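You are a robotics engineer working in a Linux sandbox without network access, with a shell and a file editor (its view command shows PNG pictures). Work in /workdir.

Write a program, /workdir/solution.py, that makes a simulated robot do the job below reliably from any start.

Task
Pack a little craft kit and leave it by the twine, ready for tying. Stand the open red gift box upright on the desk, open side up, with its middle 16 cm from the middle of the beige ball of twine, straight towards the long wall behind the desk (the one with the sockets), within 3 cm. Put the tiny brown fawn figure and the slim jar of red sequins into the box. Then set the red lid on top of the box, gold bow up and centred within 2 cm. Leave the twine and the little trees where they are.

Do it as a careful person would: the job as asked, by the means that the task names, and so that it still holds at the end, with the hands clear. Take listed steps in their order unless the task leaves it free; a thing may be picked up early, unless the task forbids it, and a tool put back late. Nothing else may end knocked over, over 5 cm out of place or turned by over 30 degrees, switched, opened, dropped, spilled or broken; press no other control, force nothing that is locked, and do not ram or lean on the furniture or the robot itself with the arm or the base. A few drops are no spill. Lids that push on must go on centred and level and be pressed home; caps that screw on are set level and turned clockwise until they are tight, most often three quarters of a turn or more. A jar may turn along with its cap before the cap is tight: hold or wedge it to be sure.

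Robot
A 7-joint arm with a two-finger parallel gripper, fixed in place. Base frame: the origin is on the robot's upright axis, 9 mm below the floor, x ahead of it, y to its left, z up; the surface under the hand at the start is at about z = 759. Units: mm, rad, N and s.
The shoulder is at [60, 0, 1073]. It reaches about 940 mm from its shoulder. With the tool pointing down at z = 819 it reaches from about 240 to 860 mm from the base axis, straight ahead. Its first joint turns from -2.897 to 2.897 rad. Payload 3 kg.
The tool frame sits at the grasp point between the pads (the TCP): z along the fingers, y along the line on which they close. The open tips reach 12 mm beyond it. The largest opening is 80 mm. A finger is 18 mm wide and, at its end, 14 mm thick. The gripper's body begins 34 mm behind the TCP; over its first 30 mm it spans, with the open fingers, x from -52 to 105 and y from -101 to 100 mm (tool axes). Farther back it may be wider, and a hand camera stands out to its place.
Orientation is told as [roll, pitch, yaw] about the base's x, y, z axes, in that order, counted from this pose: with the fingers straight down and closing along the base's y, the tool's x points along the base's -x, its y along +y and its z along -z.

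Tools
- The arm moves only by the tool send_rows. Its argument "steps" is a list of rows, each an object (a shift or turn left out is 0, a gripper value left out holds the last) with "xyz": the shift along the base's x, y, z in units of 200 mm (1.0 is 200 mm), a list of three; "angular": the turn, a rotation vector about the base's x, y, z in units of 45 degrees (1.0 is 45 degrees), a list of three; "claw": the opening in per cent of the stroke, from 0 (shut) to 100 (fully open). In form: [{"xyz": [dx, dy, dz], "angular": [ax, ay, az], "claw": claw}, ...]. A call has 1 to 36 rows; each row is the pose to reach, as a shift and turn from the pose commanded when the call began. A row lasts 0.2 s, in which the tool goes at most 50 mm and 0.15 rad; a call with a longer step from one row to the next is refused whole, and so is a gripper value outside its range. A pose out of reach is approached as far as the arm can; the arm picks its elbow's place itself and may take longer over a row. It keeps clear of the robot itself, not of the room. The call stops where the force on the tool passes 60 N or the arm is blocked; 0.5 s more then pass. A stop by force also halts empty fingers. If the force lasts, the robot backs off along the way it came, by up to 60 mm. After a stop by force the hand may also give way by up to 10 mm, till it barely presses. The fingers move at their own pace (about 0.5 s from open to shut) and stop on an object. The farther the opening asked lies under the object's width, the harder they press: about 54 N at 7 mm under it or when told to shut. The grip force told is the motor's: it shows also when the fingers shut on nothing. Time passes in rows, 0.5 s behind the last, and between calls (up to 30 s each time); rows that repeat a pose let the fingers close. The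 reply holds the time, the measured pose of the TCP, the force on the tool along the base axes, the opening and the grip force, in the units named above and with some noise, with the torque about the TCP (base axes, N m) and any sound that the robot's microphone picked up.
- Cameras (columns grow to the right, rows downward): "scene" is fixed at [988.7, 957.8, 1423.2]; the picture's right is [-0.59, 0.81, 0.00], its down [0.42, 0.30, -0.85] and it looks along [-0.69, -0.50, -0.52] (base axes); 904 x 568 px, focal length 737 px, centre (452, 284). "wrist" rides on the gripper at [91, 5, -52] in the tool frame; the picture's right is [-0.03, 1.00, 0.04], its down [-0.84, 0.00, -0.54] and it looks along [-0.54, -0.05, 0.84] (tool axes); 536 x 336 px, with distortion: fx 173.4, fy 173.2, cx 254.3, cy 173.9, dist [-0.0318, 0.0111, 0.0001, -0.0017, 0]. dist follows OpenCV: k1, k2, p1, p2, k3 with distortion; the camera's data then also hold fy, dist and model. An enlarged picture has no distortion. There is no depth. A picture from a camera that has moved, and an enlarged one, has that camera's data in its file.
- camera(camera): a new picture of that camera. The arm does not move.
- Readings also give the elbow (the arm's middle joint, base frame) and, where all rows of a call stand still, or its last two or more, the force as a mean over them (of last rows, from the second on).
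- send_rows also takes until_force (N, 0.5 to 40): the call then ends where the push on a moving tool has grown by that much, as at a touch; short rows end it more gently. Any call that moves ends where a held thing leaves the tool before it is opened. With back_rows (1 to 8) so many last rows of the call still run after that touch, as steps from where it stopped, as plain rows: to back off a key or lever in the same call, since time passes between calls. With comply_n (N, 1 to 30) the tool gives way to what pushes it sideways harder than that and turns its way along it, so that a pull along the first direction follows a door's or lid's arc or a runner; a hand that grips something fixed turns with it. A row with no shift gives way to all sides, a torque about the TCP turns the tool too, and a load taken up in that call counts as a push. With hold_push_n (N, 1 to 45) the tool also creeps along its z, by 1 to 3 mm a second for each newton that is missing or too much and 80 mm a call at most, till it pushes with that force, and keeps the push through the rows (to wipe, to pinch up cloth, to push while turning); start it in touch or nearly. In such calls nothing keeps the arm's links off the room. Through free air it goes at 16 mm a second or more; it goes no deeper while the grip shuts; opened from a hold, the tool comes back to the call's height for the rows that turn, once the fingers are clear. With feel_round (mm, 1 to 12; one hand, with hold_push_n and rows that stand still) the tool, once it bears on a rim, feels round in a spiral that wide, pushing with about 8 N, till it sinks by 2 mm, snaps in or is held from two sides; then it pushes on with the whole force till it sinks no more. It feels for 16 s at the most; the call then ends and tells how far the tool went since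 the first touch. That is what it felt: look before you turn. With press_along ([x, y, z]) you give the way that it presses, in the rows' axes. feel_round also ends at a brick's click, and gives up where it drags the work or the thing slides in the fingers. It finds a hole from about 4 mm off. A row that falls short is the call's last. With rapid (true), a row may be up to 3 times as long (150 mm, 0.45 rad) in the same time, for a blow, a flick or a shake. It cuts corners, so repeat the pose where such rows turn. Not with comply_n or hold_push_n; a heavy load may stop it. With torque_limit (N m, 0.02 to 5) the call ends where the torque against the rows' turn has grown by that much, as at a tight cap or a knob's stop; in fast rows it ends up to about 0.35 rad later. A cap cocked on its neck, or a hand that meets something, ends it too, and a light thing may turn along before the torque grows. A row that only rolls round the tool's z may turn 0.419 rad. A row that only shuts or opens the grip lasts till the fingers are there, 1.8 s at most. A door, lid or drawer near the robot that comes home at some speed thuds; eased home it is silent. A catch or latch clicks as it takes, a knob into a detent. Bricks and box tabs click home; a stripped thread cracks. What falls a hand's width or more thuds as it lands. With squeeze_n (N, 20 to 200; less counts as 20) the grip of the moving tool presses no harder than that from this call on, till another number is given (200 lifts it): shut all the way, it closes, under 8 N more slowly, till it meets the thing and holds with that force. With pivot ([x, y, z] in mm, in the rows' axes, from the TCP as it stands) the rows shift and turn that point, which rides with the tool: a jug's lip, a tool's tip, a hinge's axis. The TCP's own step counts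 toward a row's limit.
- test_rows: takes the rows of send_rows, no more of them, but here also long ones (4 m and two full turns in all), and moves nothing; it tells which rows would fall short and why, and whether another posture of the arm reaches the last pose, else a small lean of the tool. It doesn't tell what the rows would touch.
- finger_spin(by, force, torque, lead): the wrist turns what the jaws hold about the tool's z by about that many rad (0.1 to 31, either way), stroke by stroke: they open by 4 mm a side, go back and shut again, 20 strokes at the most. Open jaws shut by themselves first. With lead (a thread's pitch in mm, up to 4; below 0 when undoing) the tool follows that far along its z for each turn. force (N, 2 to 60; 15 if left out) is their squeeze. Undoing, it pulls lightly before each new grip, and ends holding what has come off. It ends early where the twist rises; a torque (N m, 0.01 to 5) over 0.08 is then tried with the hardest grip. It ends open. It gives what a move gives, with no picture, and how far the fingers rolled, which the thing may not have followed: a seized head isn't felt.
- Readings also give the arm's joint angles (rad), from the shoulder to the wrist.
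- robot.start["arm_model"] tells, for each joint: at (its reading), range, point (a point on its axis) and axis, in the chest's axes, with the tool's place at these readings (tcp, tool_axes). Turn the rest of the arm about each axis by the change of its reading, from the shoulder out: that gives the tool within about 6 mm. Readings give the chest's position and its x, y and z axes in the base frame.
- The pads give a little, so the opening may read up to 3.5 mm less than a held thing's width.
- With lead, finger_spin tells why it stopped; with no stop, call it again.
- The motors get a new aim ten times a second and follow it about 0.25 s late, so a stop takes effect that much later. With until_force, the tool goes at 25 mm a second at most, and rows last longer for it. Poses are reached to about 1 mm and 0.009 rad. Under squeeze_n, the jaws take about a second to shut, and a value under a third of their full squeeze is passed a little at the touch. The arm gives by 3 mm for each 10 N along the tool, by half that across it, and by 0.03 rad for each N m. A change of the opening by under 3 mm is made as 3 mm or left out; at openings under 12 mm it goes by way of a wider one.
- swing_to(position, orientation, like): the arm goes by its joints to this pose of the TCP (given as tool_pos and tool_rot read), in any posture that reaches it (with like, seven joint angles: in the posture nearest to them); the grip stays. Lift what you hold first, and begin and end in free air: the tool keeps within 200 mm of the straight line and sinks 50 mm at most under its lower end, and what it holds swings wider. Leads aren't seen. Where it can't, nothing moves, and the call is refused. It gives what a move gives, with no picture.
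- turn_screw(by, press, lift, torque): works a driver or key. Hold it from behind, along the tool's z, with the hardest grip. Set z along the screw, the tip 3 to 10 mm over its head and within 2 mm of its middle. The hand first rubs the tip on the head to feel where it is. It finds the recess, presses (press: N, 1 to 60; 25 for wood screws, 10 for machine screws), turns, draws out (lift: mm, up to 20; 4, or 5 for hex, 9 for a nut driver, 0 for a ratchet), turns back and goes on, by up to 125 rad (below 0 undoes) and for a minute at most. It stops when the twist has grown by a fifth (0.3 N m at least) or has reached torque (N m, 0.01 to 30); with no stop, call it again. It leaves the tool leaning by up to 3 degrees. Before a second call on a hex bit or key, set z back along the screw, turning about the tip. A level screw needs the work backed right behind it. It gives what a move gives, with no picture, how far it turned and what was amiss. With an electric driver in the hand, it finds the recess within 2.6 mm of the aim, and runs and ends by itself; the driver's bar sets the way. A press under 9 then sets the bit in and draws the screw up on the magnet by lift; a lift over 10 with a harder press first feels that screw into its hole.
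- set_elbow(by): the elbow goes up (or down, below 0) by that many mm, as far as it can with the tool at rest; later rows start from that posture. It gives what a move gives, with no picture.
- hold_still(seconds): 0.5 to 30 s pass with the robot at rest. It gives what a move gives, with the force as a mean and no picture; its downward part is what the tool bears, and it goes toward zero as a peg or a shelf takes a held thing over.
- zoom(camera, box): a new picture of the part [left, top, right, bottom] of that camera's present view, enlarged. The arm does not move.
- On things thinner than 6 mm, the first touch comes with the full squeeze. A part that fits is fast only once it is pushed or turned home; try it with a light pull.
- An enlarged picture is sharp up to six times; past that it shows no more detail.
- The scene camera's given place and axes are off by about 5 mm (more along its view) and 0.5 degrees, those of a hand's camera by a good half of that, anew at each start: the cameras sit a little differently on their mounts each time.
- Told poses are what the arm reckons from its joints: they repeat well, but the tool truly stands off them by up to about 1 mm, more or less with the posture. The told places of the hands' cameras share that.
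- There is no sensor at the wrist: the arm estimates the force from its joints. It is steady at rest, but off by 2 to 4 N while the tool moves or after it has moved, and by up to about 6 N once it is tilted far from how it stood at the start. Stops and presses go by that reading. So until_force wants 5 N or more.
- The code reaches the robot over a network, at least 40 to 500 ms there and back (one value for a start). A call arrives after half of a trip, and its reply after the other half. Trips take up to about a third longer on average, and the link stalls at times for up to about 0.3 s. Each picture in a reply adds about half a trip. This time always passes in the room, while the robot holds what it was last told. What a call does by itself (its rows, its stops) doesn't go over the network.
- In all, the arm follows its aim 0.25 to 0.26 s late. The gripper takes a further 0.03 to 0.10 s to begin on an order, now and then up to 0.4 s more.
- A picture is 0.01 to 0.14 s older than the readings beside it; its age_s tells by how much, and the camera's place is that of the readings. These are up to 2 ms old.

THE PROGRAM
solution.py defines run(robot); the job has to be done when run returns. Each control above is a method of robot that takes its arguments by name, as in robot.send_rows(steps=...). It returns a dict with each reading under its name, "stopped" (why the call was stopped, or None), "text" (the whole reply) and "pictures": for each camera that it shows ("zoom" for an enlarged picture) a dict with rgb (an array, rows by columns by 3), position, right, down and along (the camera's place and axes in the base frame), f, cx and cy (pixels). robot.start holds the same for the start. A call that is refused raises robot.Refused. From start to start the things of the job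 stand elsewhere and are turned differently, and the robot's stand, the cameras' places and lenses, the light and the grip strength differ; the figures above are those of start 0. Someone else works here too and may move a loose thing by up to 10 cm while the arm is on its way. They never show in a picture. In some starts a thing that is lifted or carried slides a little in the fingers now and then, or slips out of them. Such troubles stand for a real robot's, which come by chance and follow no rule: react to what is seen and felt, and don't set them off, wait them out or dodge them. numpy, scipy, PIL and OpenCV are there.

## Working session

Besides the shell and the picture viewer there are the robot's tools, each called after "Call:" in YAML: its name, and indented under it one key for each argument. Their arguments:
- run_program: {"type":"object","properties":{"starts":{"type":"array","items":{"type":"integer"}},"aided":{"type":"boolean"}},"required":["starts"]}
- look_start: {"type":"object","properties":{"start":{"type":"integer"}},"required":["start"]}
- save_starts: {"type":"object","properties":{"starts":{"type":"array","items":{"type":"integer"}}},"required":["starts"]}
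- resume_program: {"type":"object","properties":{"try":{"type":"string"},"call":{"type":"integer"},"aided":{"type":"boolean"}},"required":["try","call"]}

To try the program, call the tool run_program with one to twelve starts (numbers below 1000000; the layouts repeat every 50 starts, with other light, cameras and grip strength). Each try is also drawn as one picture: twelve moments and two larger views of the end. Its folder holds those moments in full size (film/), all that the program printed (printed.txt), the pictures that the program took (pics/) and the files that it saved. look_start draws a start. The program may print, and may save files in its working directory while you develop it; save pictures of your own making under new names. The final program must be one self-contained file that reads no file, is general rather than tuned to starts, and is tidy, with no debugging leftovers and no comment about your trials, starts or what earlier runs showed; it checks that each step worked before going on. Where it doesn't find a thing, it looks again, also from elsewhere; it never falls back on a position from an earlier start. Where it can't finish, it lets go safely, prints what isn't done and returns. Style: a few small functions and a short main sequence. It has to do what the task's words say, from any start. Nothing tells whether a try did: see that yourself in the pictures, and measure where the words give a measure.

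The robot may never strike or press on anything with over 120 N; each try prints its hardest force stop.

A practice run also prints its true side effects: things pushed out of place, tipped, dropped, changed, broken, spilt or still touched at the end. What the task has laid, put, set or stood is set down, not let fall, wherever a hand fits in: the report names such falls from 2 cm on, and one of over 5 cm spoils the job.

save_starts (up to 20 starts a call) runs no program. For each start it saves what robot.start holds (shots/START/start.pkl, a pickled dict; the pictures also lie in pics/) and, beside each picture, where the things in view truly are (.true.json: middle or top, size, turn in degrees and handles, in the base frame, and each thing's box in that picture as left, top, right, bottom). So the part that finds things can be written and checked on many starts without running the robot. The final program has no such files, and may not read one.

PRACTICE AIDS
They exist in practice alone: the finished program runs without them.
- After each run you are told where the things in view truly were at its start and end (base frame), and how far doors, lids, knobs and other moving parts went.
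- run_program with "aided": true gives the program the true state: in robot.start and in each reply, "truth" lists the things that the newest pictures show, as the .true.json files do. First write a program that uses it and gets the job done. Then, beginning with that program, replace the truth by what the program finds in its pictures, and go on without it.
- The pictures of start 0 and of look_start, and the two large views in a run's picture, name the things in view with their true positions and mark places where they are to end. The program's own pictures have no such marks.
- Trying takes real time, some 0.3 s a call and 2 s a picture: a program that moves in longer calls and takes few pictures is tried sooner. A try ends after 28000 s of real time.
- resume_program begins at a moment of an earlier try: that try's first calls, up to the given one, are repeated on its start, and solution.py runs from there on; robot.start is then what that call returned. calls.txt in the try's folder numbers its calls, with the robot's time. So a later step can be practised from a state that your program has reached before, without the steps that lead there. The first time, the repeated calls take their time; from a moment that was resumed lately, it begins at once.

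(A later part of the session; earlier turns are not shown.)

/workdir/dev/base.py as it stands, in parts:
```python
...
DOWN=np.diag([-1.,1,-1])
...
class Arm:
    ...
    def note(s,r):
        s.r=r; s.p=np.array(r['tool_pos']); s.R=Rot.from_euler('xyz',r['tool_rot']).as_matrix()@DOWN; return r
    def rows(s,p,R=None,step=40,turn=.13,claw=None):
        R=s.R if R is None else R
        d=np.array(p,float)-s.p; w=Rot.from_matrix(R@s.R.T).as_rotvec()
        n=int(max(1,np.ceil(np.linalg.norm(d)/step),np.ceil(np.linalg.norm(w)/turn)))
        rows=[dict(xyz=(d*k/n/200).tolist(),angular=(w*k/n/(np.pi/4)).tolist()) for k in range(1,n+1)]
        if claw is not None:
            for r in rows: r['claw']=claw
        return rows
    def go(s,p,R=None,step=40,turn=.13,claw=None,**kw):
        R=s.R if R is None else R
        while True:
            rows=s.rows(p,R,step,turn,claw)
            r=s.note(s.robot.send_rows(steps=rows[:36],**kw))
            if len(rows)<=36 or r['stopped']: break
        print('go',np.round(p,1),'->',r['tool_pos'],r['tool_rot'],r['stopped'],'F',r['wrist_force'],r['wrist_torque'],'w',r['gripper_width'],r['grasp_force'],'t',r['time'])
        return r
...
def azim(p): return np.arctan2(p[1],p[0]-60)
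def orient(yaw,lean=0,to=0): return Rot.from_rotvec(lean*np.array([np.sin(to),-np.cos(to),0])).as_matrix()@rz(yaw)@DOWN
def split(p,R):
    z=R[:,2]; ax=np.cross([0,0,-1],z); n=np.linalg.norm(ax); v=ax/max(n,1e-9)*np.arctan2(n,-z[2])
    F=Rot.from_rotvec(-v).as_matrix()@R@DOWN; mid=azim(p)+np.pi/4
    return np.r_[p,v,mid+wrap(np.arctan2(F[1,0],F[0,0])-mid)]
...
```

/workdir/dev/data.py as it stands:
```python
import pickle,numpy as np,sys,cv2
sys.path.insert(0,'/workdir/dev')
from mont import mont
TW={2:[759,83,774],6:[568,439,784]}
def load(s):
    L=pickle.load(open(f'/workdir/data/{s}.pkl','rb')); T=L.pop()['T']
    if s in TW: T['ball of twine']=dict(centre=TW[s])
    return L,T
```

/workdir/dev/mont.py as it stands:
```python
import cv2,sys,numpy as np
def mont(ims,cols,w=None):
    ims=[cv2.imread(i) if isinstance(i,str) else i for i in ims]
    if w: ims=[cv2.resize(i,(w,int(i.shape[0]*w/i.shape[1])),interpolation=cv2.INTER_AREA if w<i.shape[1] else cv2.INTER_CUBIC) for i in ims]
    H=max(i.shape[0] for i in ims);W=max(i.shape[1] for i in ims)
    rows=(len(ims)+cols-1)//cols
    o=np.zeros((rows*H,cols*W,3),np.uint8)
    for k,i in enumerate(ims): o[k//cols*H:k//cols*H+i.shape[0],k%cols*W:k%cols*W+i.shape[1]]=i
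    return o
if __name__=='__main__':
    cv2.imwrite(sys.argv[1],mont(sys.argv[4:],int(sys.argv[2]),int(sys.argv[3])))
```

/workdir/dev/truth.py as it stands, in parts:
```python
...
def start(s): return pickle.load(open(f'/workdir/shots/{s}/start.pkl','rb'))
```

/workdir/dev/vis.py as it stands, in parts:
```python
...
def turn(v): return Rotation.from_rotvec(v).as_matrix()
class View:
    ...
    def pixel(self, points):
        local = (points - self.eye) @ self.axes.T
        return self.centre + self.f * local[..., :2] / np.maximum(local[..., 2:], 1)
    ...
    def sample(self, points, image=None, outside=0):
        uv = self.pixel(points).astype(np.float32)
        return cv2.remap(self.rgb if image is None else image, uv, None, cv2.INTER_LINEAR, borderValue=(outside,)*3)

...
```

```bash
cd /workdir; cat >> dev/data.py <<'E'
from vis import *
MOUNT=pickle.load(open('/workdir/data/mount.pkl','rb'))
def views(s,L,*tags):
    o=[]
    for l in L:
        if l['tag'] in tags:
            v=View(l['pic'],MOUNT[s]); v.p=l['p']; v.R=l['R']; v.tag=l['tag']; o.append(v)
    return o
def rz(a): return turn([0,0,a])
E
cat > dev/carve.py <<'E'
from data import *
def own(v):
    h,w=v.rgb.shape[:2]; m=np.zeros((h,w),np.uint8)
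    for lo,hi in(([-11,37,-40],[11,58,14]),([-11,-58,-40],[11,-37,14]),([-13,45,-40],[13,70,-15]),([-13,-70,-40],[13,-45,-15]),([-22,-110,-60],[22,110,-31])):
        c=np.array(list(itertools.product(*zip(lo,hi))))@v.R.T+v.p
        cv2.fillConvexPoly(m,cv2.convexHull(v.pixel(c).astype(np.int32)),1)
    return cv2.dilate(m,np.ones((7,7)))>0
def free(v):
    im=cv2.GaussianBlur(v.rgb.astype(np.float32),(0,0),.8)
    red=cv2.morphologyEx(im[...,0],cv2.MORPH_OPEN,np.ones((3,3)))
    lev=np.percentile(red,75)
    lg=np.log(im+20)
    rough=np.abs(lg-cv2.medianBlur(lg,5)).max(-1); rough=cv2.blur(rough,(5,5))
    return (red>.33*lev)&(rough<.025)&~own(v)
if __name__=='__main__':
    out=[]
    for s in (0,6,13,14):
        L,T=load(s);dk=T['craft desk'];V=views(s,L,'corner','tile')
        x,y=np.meshgrid(np.arange(-870,-330,3.),np.arange(390,40,-3.));R=rz(np.radians(dk['yaw']))
        Z=np.arange(2,160,3.); H=np.zeros(x.shape); alive=np.ones(x.shape,bool)
        Fm=[free(v).astype(np.float32) for v in V]
        for z in Z:
            P=np.stack([x,y,0*x+z],-1)@R.T+dk['top']
            occ=sum(v.sample(P,f) for v,f in zip(V,Fm))<.5
            H[occ]=z
        im=cv2.applyColorMap((H*2).clip(0,255).astype(np.uint8),cv2.COLORMAP_TURBO)
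        out.append(cv2.resize(im,(536,340),interpolation=0))
        for k in (4,5):
            im=V[k].rgb[...,::-1].copy(); im[Fm[k]==0]=im[Fm[k]==0]//2+np.array([120,0,120],np.uint8); out.append(im)
        print([(n,t['size']) for n,t in T.items() if 'tree' in n or 'pack' in n or 'sprig' in n or 'mon' in n or 'mini' in n])
    cv2.imwrite('/tmp/a.png',mont(out,3))
E
cd dev; python3 carve.py; python3 - <<'E'
from data import *
A={}
for s in range(20):
    L,T=load(s)
    for n,t in T.items(): A.setdefault(n,t.get('size'))
print(A)
E
```

```text
[('fir sprig', [27.0, 72.0, 16.0]), ('mini gift parcel', [20.0, 20.0, 19.0]), ('frosted bottle-brush tree', [40.0, 40.0, 105.0]), ('leaning frosted bottle-brush tree', [40.0, 40.0, 103.0]), ('mini teal bottle-brush tree', [16.0, 16.0, 43.0]), ('blue bottle-brush tree', [28.0, 28.0, 80.0]), ('tall green bottle-brush tree', [45.0, 45.0, 109.0])]
[('fir sprig', [29.0, 73.0, 15.0]), ('mini gift parcel', [20.0, 19.0, 19.0]), ('frosted bottle-brush tree', [40.0, 40.0, 108.0]), ('blue bottle-brush tree', [29.0, 29.0, 82.0]), ('leaning frosted bottle-brush tree', [41.0, 41.0, 105.0]), ('mini teal bottle-brush tree', [16.0, 16.0, 44.0]), ('tall green bottle-brush tree', [46.0, 46.0, 111.0])]
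[('tall green bottle-brush tree', [43.0, 43.0, 104.0]), ('fir sprig', [28.0, 70.0, 14.0]), ('mini gift parcel', [20.0, 20.0, 19.0]), ('frosted bottle-brush tree', [38.0, 38.0, 100.0]), ('blue bottle-brush tree', [27.0, 27.0, 76.0]), ('leaning frosted bottle-brush tree', [38.0, 38.0, 98.0]), ('mini teal bottle-brush tree', [15.0, 15.0, 41.0])]
[('fir sprig', [27.0, 69.0, 14.0]), ('mini gift parcel', [20.0, 19.0, 19.0]), ('frosted bottle-brush tree', [36.0, 36.0, 97.0]), ('blue bottle-brush tree', [26.0, 26.0, 74.0]), ('leaning frosted bottle-brush tree', [37.0, 37.0, 95.0]), ('mini teal bottle-brush tree', [15.0, 15.0, 39.0]), ('tall green bottle-brush tree', [41.0, 41.0, 100.0])]
{'gift box': [131.0, 131.0, 97.0], 'craft desk': [1640.0, 650.0], 'fawn figurine': [23.0, 9.0, 28.0], 'sequin jar': [30.0, 30.0, 76.0], 'box lid': [139.0, 139.0, 52.0], 'ball of twine': [74.0, 74.0, 71.0], 'white pom-pom': [9.0, 9.0, 9.0], 'pine pick': [61.0, 79.0, 35.0], 'fir sprig': [27.0, 72.0, 16.0], 'mini gift parcel': [20.0, 20.0, 19.0], 'glitter snowflake': [51.0, 46.0, 2.0], 'frosted bottle-brush tree': [40.0, 40.0, 105.0], 'leaning frosted bottle-brush tree': [40.0, 40.0, 103.0], 'sequin jar cap': [28.0, 28.0, 12.0], 'mini teal bottle-brush tree': [16.0, 16.0, 43.0], 'blue bottle-brush tree': [28.0, 28.0, 80.0], 'tall green bottle-brush tree': [45.0, 45.0, 109.0], 'berry zip bag': None, 'wired craft berry': [27.0, 9.0, 9.0], 'tinsel pipe cleaner': None, 'white glue pot': [90.0, 88.0, 46.0], 'neon yellow pom-pom': [10.0, 10.0, 10.0], 'light green pom-pom': [9.0, 9.0, 9.0], 'dark green pom-pom': [9.0, 9.0, 9.0], 'pom-pom zip bag': None, 'sponge': None, 'small wood slice': [92.0, 92.0, 11.0]}
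```

View /tmp/a.png

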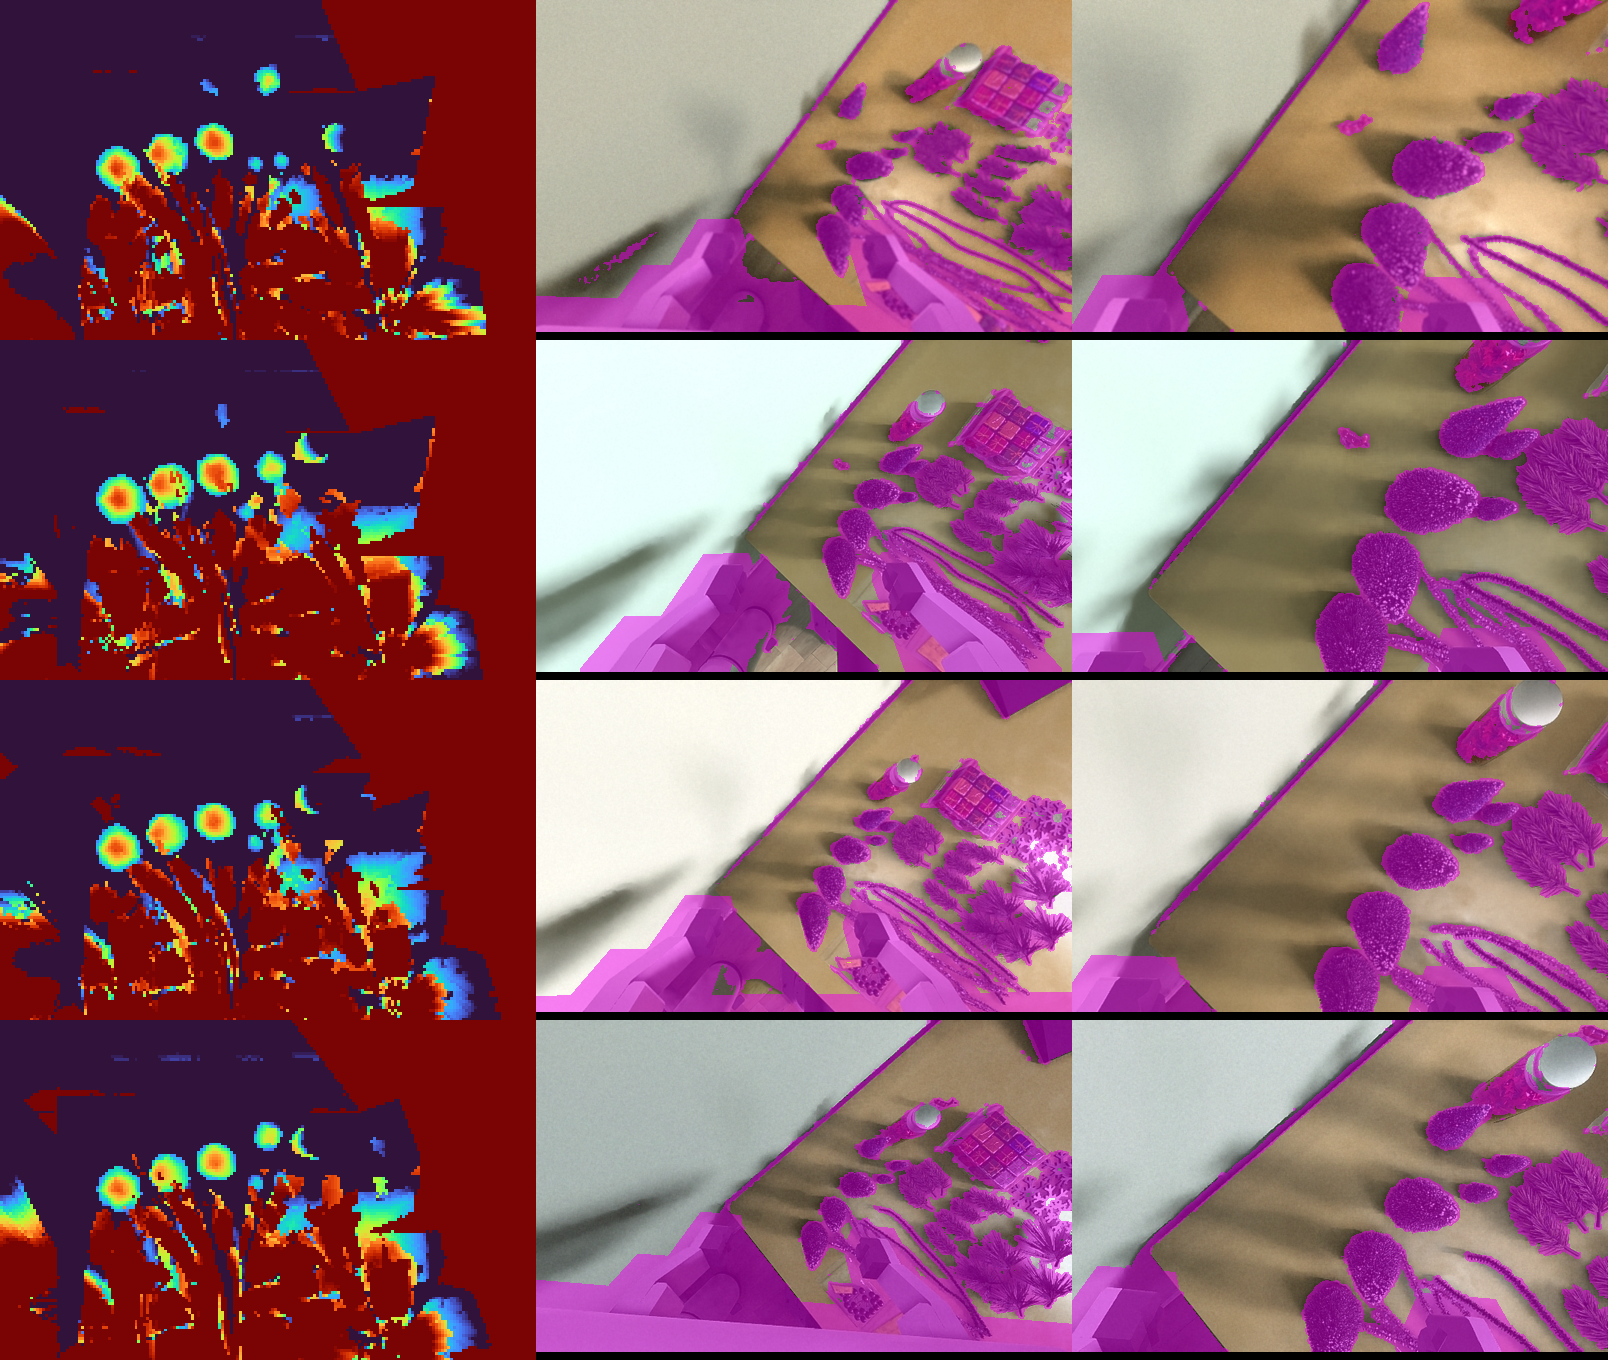

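```bash
cd /workdir/dev; cat > carve2.py <<'E'
from carve import *
def hmap(s,tags=('corner','tile'),step=2.5):
    L,T=load(s);dk=T['craft desk'];V=views(s,L,*tags)
    x,y=np.meshgrid(np.arange(-960,-330,step),np.arange(390,-60,-step));R=rz(np.radians(dk['yaw']))
    H=np.zeros(x.shape)
    Fm=[free(v).astype(np.float32) for v in V]
    for z in np.arange(step,160,step):
        P=np.stack([x,y,0*x+z],-1)@R.T+dk['top']
        occ=sum(v.sample(P,f) for v,f in zip(V,Fm))<.5
        H[occ&((z<=30)|(H>z-1.5*step))]=z
    return H
if __name__=='__main__':
    out=[]
    for s in (0,3,5,6,8,10,12,13,14):
        im=cv2.applyColorMap((hmap(s)*2).clip(0,255).astype(np.uint8),cv2.COLORMAP_TURBO)
        out.append(cv2.resize(im,None,fx=2,fy=2,interpolation=0))
    cv2.imwrite('/tmp/a.png',mont(out,3))
E
time python3 carve2.py
```

```text
real	0m11.245s
user	0m10.970s
sys	0m0.395s
```

View /tmp/a.png

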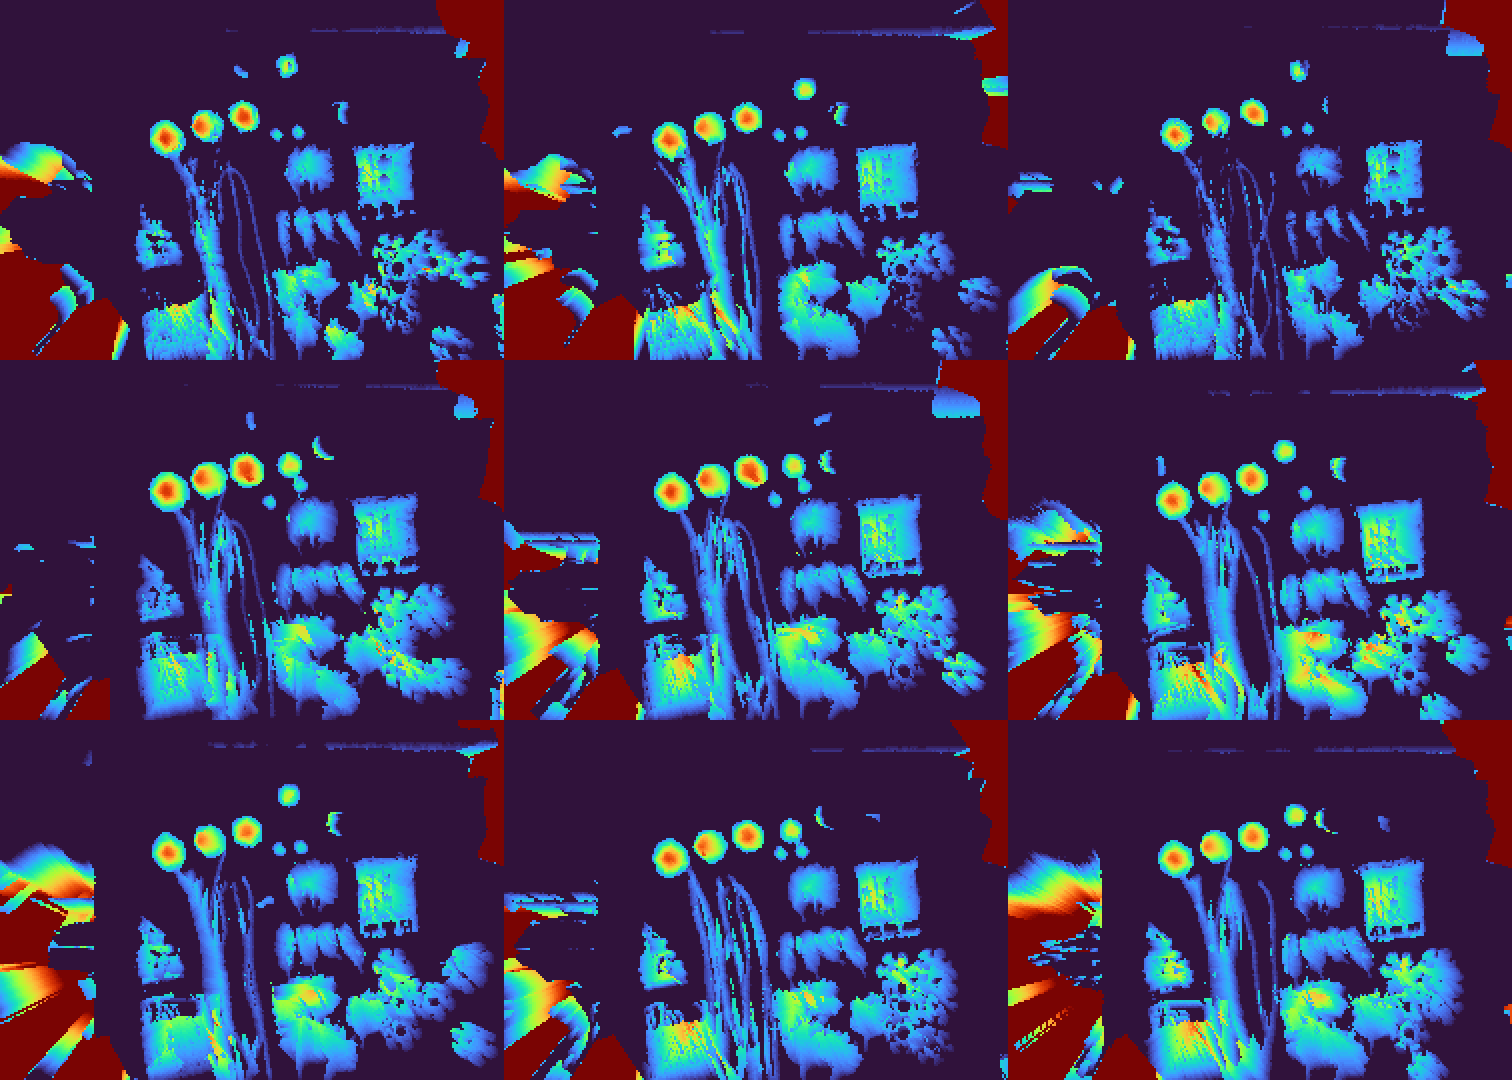

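```bash
cd /workdir/dev; python3 - <<'E'
from carve import *
for s in (0,3,6,8,12,13,14,17):
    L,T=load(s);dk=T['craft desk'];V=views(s,L,'corner','survey')
    x,y=np.meshgrid(np.arange(-520,-200,4.),np.arange(350,200,-4.));R=rz(np.radians(dk['yaw']))
    Fm=[free(v).astype(np.float32) for v in V];o=[]
    for z in (40,80,150,250,330,360,390,420):
        P=np.stack([x,y,0*x+z],-1)@R.T+dk['top']
        occ=sum(v.sample(P,f) for v,f in zip(V,Fm))<.5
        lab,n=ndimage.label(occ); k=lab[15,-10]
        occ=(lab==k)&occ&(y>240)
        o.append((z,int(x[occ].min()),int(y[occ][x[occ].argmin()])) if occ.any() else z)
    print(s,o)
E
cd ..; cat dev/base.py > solution.py; cat >> solution.py <<'E'
def run(robot):
    a=Arm(robot); T={t['name']:t for t in robot.start['truth']}
    dy=np.radians(T['craft desk']['yaw']); z0=T['craft desk']['top'][2]
    D=lambda x,y,z: rz(dy)@[x,y,z]+T['craft desk']['top']
    eye=a.R.T@(robot.start['pictures']['wrist']['position']-a.p)
    az=azim(T['gift box']['centre'])
    def J(): print('    ',a.r['joint angles'],round(np.linalg.norm(a.p-[60,0,1073]),1),[l for l in a.r['text'].split('\n') if 'short' in l or 'allow' in l])
    for d,y in((-.4,0),(.1,0),(.55,0),(.3,1.5),(.3,2.9)):
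        a.go([60+(400 if y==0 else 520)*np.cos(az+d),(400 if y==0 else 520)*np.sin(az+d),1220 if y==0 else 1100],orient(az+d+y,.4*(y>2),az+d))
    J()
    for k,(x,y,z) in enumerate([(-480,60,260),(-590,260,250)]):
        e=D(x,y,z); R=orient(azim(e)+2.9,.55,azim(e)); a.go(e-R@eye,R); J()
    a.go(D(-700,150,250),orient(dy+np.pi/2)); J()
    a.go(D(-700,300,250),orient(dy+np.pi/2,1.2,dy+np.pi/2),claw=0); J()
    a.go(D(-700,390,250),step=4,until_force=6); J(); print(rz(-dy)@(a.p+a.R@[-9,0,12]-T['craft desk']['top']))
    a.go(D(-700,150,250)); a.go(D(-600,-150,200),orient(0))
    az=azim(D(-400,-450,0))
    a.go([60+700*np.cos(az),700*np.sin(az),z0+200],orient(az))
    e=np.arcsin((1073-z0-130)/944); u=np.array([np.cos(e)*np.cos(az),np.cos(e)*np.sin(az),-np.sin(e)])
    for d in(880,920,930,936,940,943,946,955):
        R=orient(az,np.pi/2-e-.402,az); print(robot.test_rows(steps=a.rows(u*d+[60,0,1073],R,20))['text'])
        a.go(u*d+[60,0,1073],R,step=20); J()
    a.go(u*880+[60,0,1093],R,step=20); J()
E
```

```text
0 [(40, -384, 310), (80, -432, 298), (150, -444, 250), (250, -488, 242), (330, -520, 350), (360, -520, 350), (390, -520, 350), (420, -520, 350)]
3 [(40, -376, 314), (80, -436, 290), (150, -444, 262), (250, -476, 266), (330, -480, 350), (360, -520, 350), (390, -520, 350), (420, -520, 350)]
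6 [(40, -404, 346), (80, -432, 298), (150, -440, 258), (250, -460, 246), (330, -464, 242), 360, (390, -356, 350), (420, -520, 350)]
8 [(40, -384, 310), (80, -432, 298), (150, -448, 278), (250, -488, 246), (330, -520, 350), (360, -520, 350), (390, -520, 350), (420, -520, 350)]
12 [(40, -384, 314), (80, -428, 302), (150, -444, 246), (250, -468, 242), (330, -472, 242), (360, -484, 242), (390, -520, 350), (420, -520, 350)]
13 [(40, -368, 330), (80, -432, 298), (150, -444, 246), (250, -488, 250), (330, -492, 242), (360, -512, 274), (390, -520, 350), (420, -520, 350)]
14 [(40, -376, 306), (80, -432, 318), (150, -448, 282), (250, -468, 254), (330, -520, 350), (360, -520, 350), (390, -520, 350), (420, -520, 350)]
17 [(40, -412, 314), (80, -432, 298), (150, -440, 258), (250, -508, 246), (330, -476, 242), (360, -476, 242), (390, -520, 350), (420, -520, 350)]
```

Call:
run_program:
  starts: [2]
  aided: true

```text
start 2: the program did not end by itself; ended at 32147 s after 39400 calls; force stops 0; side effects: none; picture: runs/009_start2/film.png
truly, at the start (base frame, mm): gift box middle [397.0, 136.0, 790.0], turned -90.0 degrees; craft desk top [1131.0, 435.0, 742.0], turned 6.0 degrees; fawn figurine middle [389.0, 643.0, 756.0], turned 75.0 degrees; sequin jar middle [555.0, 646.0, 780.0], turned -10.0 degrees; box lid middle [646.0, -99.0, 768.0], turned -68.0 degrees; pom-pom zip bag middle [392.0, 349.0, 746.0]; berry zip bag middle [360.0, 456.0, 746.0]; dark green pom-pom middle [423.0, 366.0, 747.0], turned 6.0 degrees; light green pom-pom middle [426.0, 356.0, 747.0], turned 6.0 degrees; white pom-pom middle [430.0, 340.0, 747.0], turned 6.0 degrees; tinsel pipe cleaner middle [423.0, 415.0, 746.0]; tall green bottle-brush tree middle [360.0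, 570.0, 794.0], turned 6.0 degrees; tinsel pipe cleaner middle [424.0, 420.0, 744.0]; tinsel pipe cleaner middle [422.0, 445.0, 748.0]; white pom-pom middle [438.0, 313.0, 747.0], turned 6.0 degrees; tinsel pipe cleaner middle [441.0, 435.0, 745.0]
truly, at the end (base frame, mm): gift box middle [397.0, 136.0, 790.0], turned -90.0 degrees; fawn figurine middle [389.0, 643.0, 756.0], turned 75.0 degrees; sequin jar middle [555.0, 646.0, 780.0], turned -10.0 degrees; box lid middle [646.0, -99.0, 768.0], turned -68.0 degrees; sequin jar cap middle [555.0, 646.0, 815.0], turned -10.0 degrees; frosted bottle-brush tree middle [453.0, 608.0, 793.0], turned 6.0 degrees; leaning frosted bottle-brush tree middle [408.0, 591.0, 791.0], turned 6.0 degrees; mini teal bottle-brush tree middle [496.0, 590.0, 761.0], turned 6.0 degrees; blue bottle-brush tree middle [474.0, 669.0, 780.0], turned -25.0 degrees; mini teal bottle-brush tree middle [522.0, 597.0, 762.0], turned 6.0 degrees; tall green bottle-brush tree middle [360.0, 570.0, 794.0], turned 6.0 degrees; fir sprig middle [521.0, 544.0, 749.0], turned 6.0 degrees; fir sprig middle [543.0, 554.0, 750.0], turned 6.0 degrees; fir sprig middle [564.0, 552.0, 749.0], turned 6.0 degrees; fir sprig middle [544.0, 473.0, 750.0], turned 6.0 degrees; fir sprig middle [518.0, 461.0, 749.0], turned 6.0 degrees
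go [ 459.9   -6.6 1220. ] -> [459.7, -7.0, 1219.8] [0.004, 0.002, -0.012] None F [0.6, -0.6, 0.7] [0.03, 0.1, -0.1] w 79.9 0.0 t 2.8
go [ 414.1  186.  1220. ] -> [414.2, 185.3, 1220.3] [-0.003, 0.0, 0.477] None F [0.0, 0.1, -0.2] [0.08, -0.07, -0.13] w 79.9 0.1 t 5.2
go [ 298.   321.5 1220. ] -> [297.8, 322.0, 1220.2] [-0.003, 0.0, 0.939] None F [0.6, -0.1, 1.0] [0.15, 0.0, -0.16] w 79.9 0.2 t 6.9
go [ 463.2  328.4 1100. ] -> [463.6, 328.9, 1099.2] [0.002, 0.003, 2.178] None F [-0.5, -0.5, 2.6] [0.16, -0.04, -0.18] w 79.9 0.0 t 10.3
go [ 463.2  328.4 1100. ] -> [462.8, 328.2, 1100.8] [-0.096, 0.379, -2.716] None F [0.4, 2.5, 0.6] [-0.09, 0.16, -0.27] w 79.9 0.0 t 13.7
     [1.744, -0.518, -1.0, 2.386, -0.684, 0.747, -2.423] 520.3 ["joints allow a turn about the tool's z of: [4.887, -1.396]"]
go [602.6 430.1 913.4] -> [602.3, 431.0, 912.4] [-0.145, 0.538, -2.772] None F [0.7, 2.5, 0.2] [-0.15, 0.2, -0.18] w 79.9 0.1 t 16.0
     [2.861, -0.846, -2.135, 1.901, -1.477, 0.513, -1.934] 711.1 ["joints allow a turn about the tool's z of: [4.014, -1.571]"]
go [478.4 605.1 903.4] -> [526.7, 535.6, 907.5] [-0.145, 0.531, -2.59] None F [-0.1, 2.7, 1.1] [-0.11, 0.17, -0.29] w 79.9 0.1 t 17.7
     [2.855, -1.721, -1.525, 1.869, -2.082, 1.257, -2.114] 729.4 ['out of reach, approached as far as the arm can: row 4 (row 4: joint 1, 2 at its end (1 is at the shoulder); short by 13.0 mm and 0.017 rad)', "joints allow a turn about the tool's z of: [4.189, -1.571]"]
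go [419.2 511.  992. ] -> [518.4, 532.1, 913.0] [-0.215, 0.47, -2.752] None F [0.6, 2.3, 1.4] [-0.12, 0.18, -0.21] w 79.9 0.1 t 18.8
     [2.855, -1.723, -1.503, 1.883, -2.049, 1.306, -1.967] 720.3 ['out of reach, approached as far as the arm can: row 2 (row 2: joint 1, 2 at its end (1 is at the shoulder); short by 3.0 mm and 0.052 rad)', "joints allow a turn about the tool's z of: [4.014, -1.745]"]
go [403.5 660.2 992. ] -> [490.0, 563.4, 933.0] [-0.603, 0.187, 3.047] None F [0.4, 1.1, 0.4] [0.08, 0.11, -0.13] w 0.0 19.2 t 20.6
     [2.857, -1.723, -1.524, 1.881, -1.948, 1.082, -1.466] 722.4 ['out of reach, approached as far as the arm can: row 6 (row 6: joint 1, 2 at its end (1 is at the shoulder); short by 5.0 mm and 0.052 rad)', "joints allow a turn about the tool's z of: [3.491, -2.094]"]
```

```bash
cd /workdir; R=$(ls -d runs/*|tail -1); tail -n +6 $R/printed.txt | head -14 | cut -c1-330
```

```text
     [1.744, -0.518, -1.0, 2.386, -0.684, 0.747, -2.423] 520.3 ["joints allow a turn about the tool's z of: [4.887, -1.396]"]
go [602.6 430.1 913.4] -> [602.3, 431.0, 912.4] [-0.145, 0.538, -2.772] None F [0.7, 2.5, 0.2] [-0.15, 0.2, -0.18] w 79.9 0.1 t 16.0
     [2.861, -0.846, -2.135, 1.901, -1.477, 0.513, -1.934] 711.1 ["joints allow a turn about the tool's z of: [4.014, -1.571]"]
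go [478.4 605.1 903.4] -> [526.7, 535.6, 907.5] [-0.145, 0.531, -2.59] None F [-0.1, 2.7, 1.1] [-0.11, 0.17, -0.29] w 79.9 0.1 t 17.7
     [2.855, -1.721, -1.525, 1.869, -2.082, 1.257, -2.114] 729.4 ['out of reach, approached as far as the arm can: row 4 (row 4: joint 1, 2 at its end (1 is at the shoulder); short by 13.0 mm and 0.017 rad)', "joints allow a turn about the tool's z of: [4.189, -1.571]"]
go [419.2 511.  992. ] -> [518.4, 532.1, 913.0] [-0.215, 0.47, -2.752] None F [0.6, 2.3, 1.4] [-0.12, 0.18, -0.21] w 79.9 0.1 t 18.8
     [2.855, -1.723, -1.503, 1.883, -2.049, 1.306, -1.967] 720.3 ['out of reach, approached as far as the arm can: row 2 (row 2: joint 1, 2 at its end (1 is at the shoulder); short by 3.0 mm and 0.052 rad)', "joints allow a turn about the tool's z of: [4.014, -1.745]"]
go [403.5 660.2 992. ] -> [490.0, 563.4, 933.0] [-0.603, 0.187, 3.047] None F [0.4, 1.1, 0.4] [0.08, 0.11, -0.13] w 0.0 19.2 t 20.6
     [2.857, -1.723, -1.524, 1.881, -1.948, 1.082, -1.466] 722.4 ['out of reach, approached as far as the arm can: row 6 (row 6: joint 1, 2 at its end (1 is at the shoulder); short by 5.0 mm and 0.052 rad)', "joints allow a turn about the tool's z of: [3.491, -2.094]"]
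```

```bash
cd /workdir; sed -i 's/        while True:/        for _ in range(3):/' dev/base.py; cat >> dev/base.py <<'E'
def swing(a,p,R):
    p=np.array(p,float); az=azim(p)
    r=a.note(a.robot.swing_to(position=p.tolist(),orientation=Rot.from_matrix(R@DOWN).as_euler('xyz').tolist(),like=[az,0,0,1.6,0,1.0,az-split(p,R)[6]]))
    print('swing',np.round(p),np.round(a.p-p,1),r['stopped'],'t',r['time']); return r
E
cat dev/base.py > solution.py; cat >> solution.py <<'E'
def run(robot):
    a=Arm(robot); T={t['name']:t for t in robot.start['truth']}
    dy=np.radians(T['craft desk']['yaw']); z0=T['craft desk']['top'][2]
    D=lambda x,y,z: rz(dy)@[x,y,z]+T['craft desk']['top']
    eye=a.R.T@(robot.start['pictures']['wrist']['position']-a.p)
    az=azim(T['gift box']['centre'])
    def J(): print('    ',a.r['joint angles'],round(np.linalg.norm(a.p-[60,0,1073]),1),[l for l in a.r['text'].split('\n') if 'short' in l])
    for d,y in((-.4,0),(.3,1.5),(.3,2.9)):
        swing(a,[60+(400 if y==0 else 520)*np.cos(az+d),(400 if y==0 else 520)*np.sin(az+d),1220 if y==0 else 1100],orient(az+d+y,.4*(y>2),az+d))
    J()
    for k,(x,y,z) in enumerate([(-480,60,260),(-590,260,250)]):
        e=D(x,y,z); R=orient(azim(e)+2.9,.55,azim(e)); swing(a,e-R@eye,R); J()
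    swing(a,D(-700,150,250),orient(dy+np.pi/2)); J()
    a.go(D(-700,300,250),orient(dy+np.pi/2,1.2,dy+np.pi/2),claw=0); J()
    a.go(D(-700,390,250),step=4,until_force=6); J(); print(rz(-dy)@(a.p+a.R@[-9,0,12]-T['craft desk']['top']))
    a.go(D(-700,150,250))
    az=azim(D(-400,-450,0))
    swing(a,[60+700*np.cos(az),700*np.sin(az),z0+200],orient(az+np.pi,.5,az))
    e=np.arcsin((1073-z0-130)/944); u=np.array([np.cos(e)*np.cos(az),np.cos(e)*np.sin(az),-np.sin(e)])
    for d in(880,930,936,940,943,946,955):
        R=orient(az+np.pi,np.pi/2-e-.402,az); print(robot.test_rows(steps=a.rows(u*d+[60,0,1073],R,20))['text'])
        a.go(u*d+[60,0,1073],R,step=20); J()
    a.go(u*880+[60,0,1093],R,step=20); J()
E
```

```text
(no output)
```

Call:
run_program:
  starts: [2]
  aided: true

```text
start 2: the program ran to its end; ended at 38 s after 25 calls; force stops 0; side effects: none; picture: runs/010_start2/film.png
truly, at the start (base frame, mm): gift box middle [397.0, 136.0, 790.0], turned -90.0 degrees; craft desk top [1131.0, 435.0, 742.0], turned 6.0 degrees; fawn figurine middle [389.0, 643.0, 756.0], turned 75.0 degrees; sequin jar middle [555.0, 646.0, 780.0], turned -10.0 degrees; box lid middle [646.0, -99.0, 768.0], turned -68.0 degrees; pom-pom zip bag middle [392.0, 349.0, 746.0]; berry zip bag middle [360.0, 456.0, 746.0]; dark green pom-pom middle [423.0, 366.0, 747.0], turned 6.0 degrees; light green pom-pom middle [426.0, 356.0, 747.0], turned 6.0 degrees; white pom-pom middle [430.0, 340.0, 747.0], turned 6.0 degrees; tinsel pipe cleaner middle [423.0, 415.0, 746.0]; tall green bottle-brush tree middle [360.0, 570.0, 794.0], turned 6.0 degrees; tinsel pipe cleaner middle [424.0, 420.0, 744.0]; tinsel pipe cleaner middle [422.0, 445.0, 748.0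]; white pom-pom middle [438.0, 313.0, 747.0], turned 6.0 degrees; tinsel pipe cleaner middle [441.0, 435.0, 745.0]
truly, at the end (base frame, mm): gift box middle [397.0, 136.0, 790.0], turned -90.0 degrees; craft desk top [1131.0, 435.0, 742.0], turned 6.0 degrees; fawn figurine middle [389.0, 643.0, 756.0], turned 75.0 degrees; sequin jar middle [555.0, 646.0, 780.0], turned -10.0 degrees; box lid middle [646.0, -99.0, 768.0], turned -68.0 degrees; small wood slice middle [1083.0, -29.0, 747.0], turned 6.0 degrees; ball of twine middle [759.0, 83.0, 774.0], turned 6.0 degrees; white glue pot middle [896.0, 207.0, 765.0], turned 6.0 degrees
  [0.559, 0.709, 0.672, 1.618, 1.667, 0.323, -2.3] 785.6 []
[-700.08855002  358.62323976  253.18242171]
go [419.2 511.  992. ] -> [418.8, 511.6, 992.4] [0.004, -1.199, 1.677] None F [-0.2, 3.2, 3.0] [-0.3, 0.05, 0.14] w 0.0 18.6 t 23.3
swing [758. -53. 942.] [ 0.6 -0.3 -0.7] None t 27.3
every row is in reach
go [917.4 -64.7 885.6] -> [916.6, -63.2, 886.1] [0.009, 0.956, 3.075] None F [-0.7, 2.7, -0.1] [0.05, 0.13, -0.41] w 0.0 19.1 t 29.8
     [-0.087, 1.073, -0.117, 1.248, -0.693, -0.18, -2.417] 879.0 []
every row is in reach
go [966.1 -68.4 875. ] -> [966.3, -70.2, 875.1] [-0.009, 0.955, 3.054] None F [-0.8, 1.8, -1.5] [0.16, 0.02, -0.18] w 0.0 19.2 t 31.2
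     [-0.223, 1.349, 0.216, 0.794, -0.675, 0.07, -2.691] 930.3 []
every row is in reach
go [971.9 -68.8 873.7] -> [971.9, -68.5, 873.8] [0.007, 0.958, 3.075] None F [-0.7, 2.4, -1.5] [0.01, -0.04, -0.14] w 0.0 19.2 t 32.1
     [-0.222, 1.407, 0.262, 0.702, -0.658, 0.106, -2.761] 935.9 []
every row is in reach
go [975.8 -69.1 872.9] -> [975.3, -68.3, 872.9] [-0.002, 0.948, 3.06] None F [-0.7, 2.2, -0.9] [0.08, 0.08, -0.09] w 0.0 18.8 t 33.0
     [-0.215, 1.445, 0.291, 0.632, -0.634, 0.152, -2.801] 939.4 []
every row is in reach
go [978.8 -69.3 872.2] -> [978.4, -69.9, 872.0] [-0.009, 0.955, 3.063] None F [-1.8, 2.6, -1.7] [0.15, -0.12, -0.3] w 0.0 19.6 t 34.1
     [-0.201, 1.527, 0.347, 0.499, -0.583, 0.197, -2.913] 942.7 []
would fall short: row 1 (row 1: the arm is stretched; short by 3.0 mm and 0.0 rad; no clear posture reaches the last pose from here)
go [981.7 -69.5 871.6] -> [979.2, -69.6, 872.1] [-0.011, 0.955, 3.063] None F [-1.6, 1.2, -1.3] [0.25, -0.13, -0.2] w 0.0 18.9 t 35.1
     [-0.175, 1.552, 0.312, 0.447, -0.485, 0.213, -2.974] 943.5 ['out of reach, approached as far as the arm can: row 1 (row 1: the arm is stretched; short by 3.0 mm and 0.0 rad)']
would fall short: row 1 (row 1: the arm is stretched; short by 12.0 mm and 0.0 rad; no clear posture reaches the last pose from here)
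go [990.5 -70.2 869.7] -> [979.2, -69.8, 872.3] [-0.007, 0.956, 3.065] None F [-1.4, 1.6, -1.3] [0.16, -0.11, -0.26] w 0.0 19.0 t 36.0
     [-0.175, 1.552, 0.309, 0.445, -0.483, 0.213, -2.972] 943.4 ['out of reach, approached as far as the arm can: row 1 (row 1: the arm is stretched; short by 12.0 mm and 0.0 rad)']
go [917.4 -64.7 905.6] -> [917.3, -65.4, 906.2] [0.01, 0.96, 3.075] None F [0.3, 1.9, -2.1] [0.38, -0.06, -0.31] w 0.0 19.1 t 37.5
     [-0.094, 1.028, -0.087, 1.293, -0.586, -0.169, -2.543] 875.8 []
```

```bash
cd /workdir; R=$(ls -d runs/*|tail -1); head -17 $R/printed.txt | cut -c1-200
```

```text
swing [ 460.   -7. 1220.] [-0.4  0.2 -0.4] None t 3.7
swing [ 463.  328. 1100.] [-0.3  0.3  0. ] None t 6.6
swing [ 463.  328. 1100.] [-0.5 -0.   0.2] None t 9.0
     [1.223, -0.321, -0.527, 2.426, -0.283, 0.611, -2.698] 520.3 []
swing [603. 430. 913.] [-0.2  0.3 -0. ] None t 11.4
     [0.257, 0.543, 0.358, 1.972, -0.852, 0.15, -2.222] 710.6 []
swing [478. 605. 903.] [-1.2  0.2 -0.4] None t 12.8
     [0.592, 0.663, 0.354, 1.803, -0.761, 0.213, -2.321] 754.5 []
swing [419. 511. 992.] [-0.4 -0.1  0. ] None t 15.7
     [0.958, 0.304, 0.0, 1.874, -0.002, 0.96, -0.714] 629.5 []
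go [403.5 660.2 992. ] -> [403.6, 660.8, 992.8] [0.005, -1.197, 1.668] None F [0.2, 2.3, 2.1] [-0.09, 0.13, 0.13] w 0.0 19.8 t 18.3
     [0.454, 0.611, 0.696, 1.766, 1.745, 0.384, -2.377] 749.1 []
go [394.1 749.7 992. ] -> [398.8, 704.1, 991.2] [0.009, -1.196, 1.67] stopped in row 14: the force on the tool changed by as much as was asked; the commanded pose now lies on the row's line, as far al
     [0.559, 0.709, 0.672, 1.618, 1.667, 0.323, -2.3] 785.6 []
[-700.08855002  358.62323976  253.18242171]
go [419.2 511.  992. ] -> [418.8, 511.6, 992.4] [0.004, -1.199, 1.677] None F [-0.2, 3.2, 3.0] [-0.3, 0.05, 0.14] w 0.0 18.6 t 23.3
swing [758. -53. 942.] [ 0.6 -0.3 -0.7] None t 27.3
```

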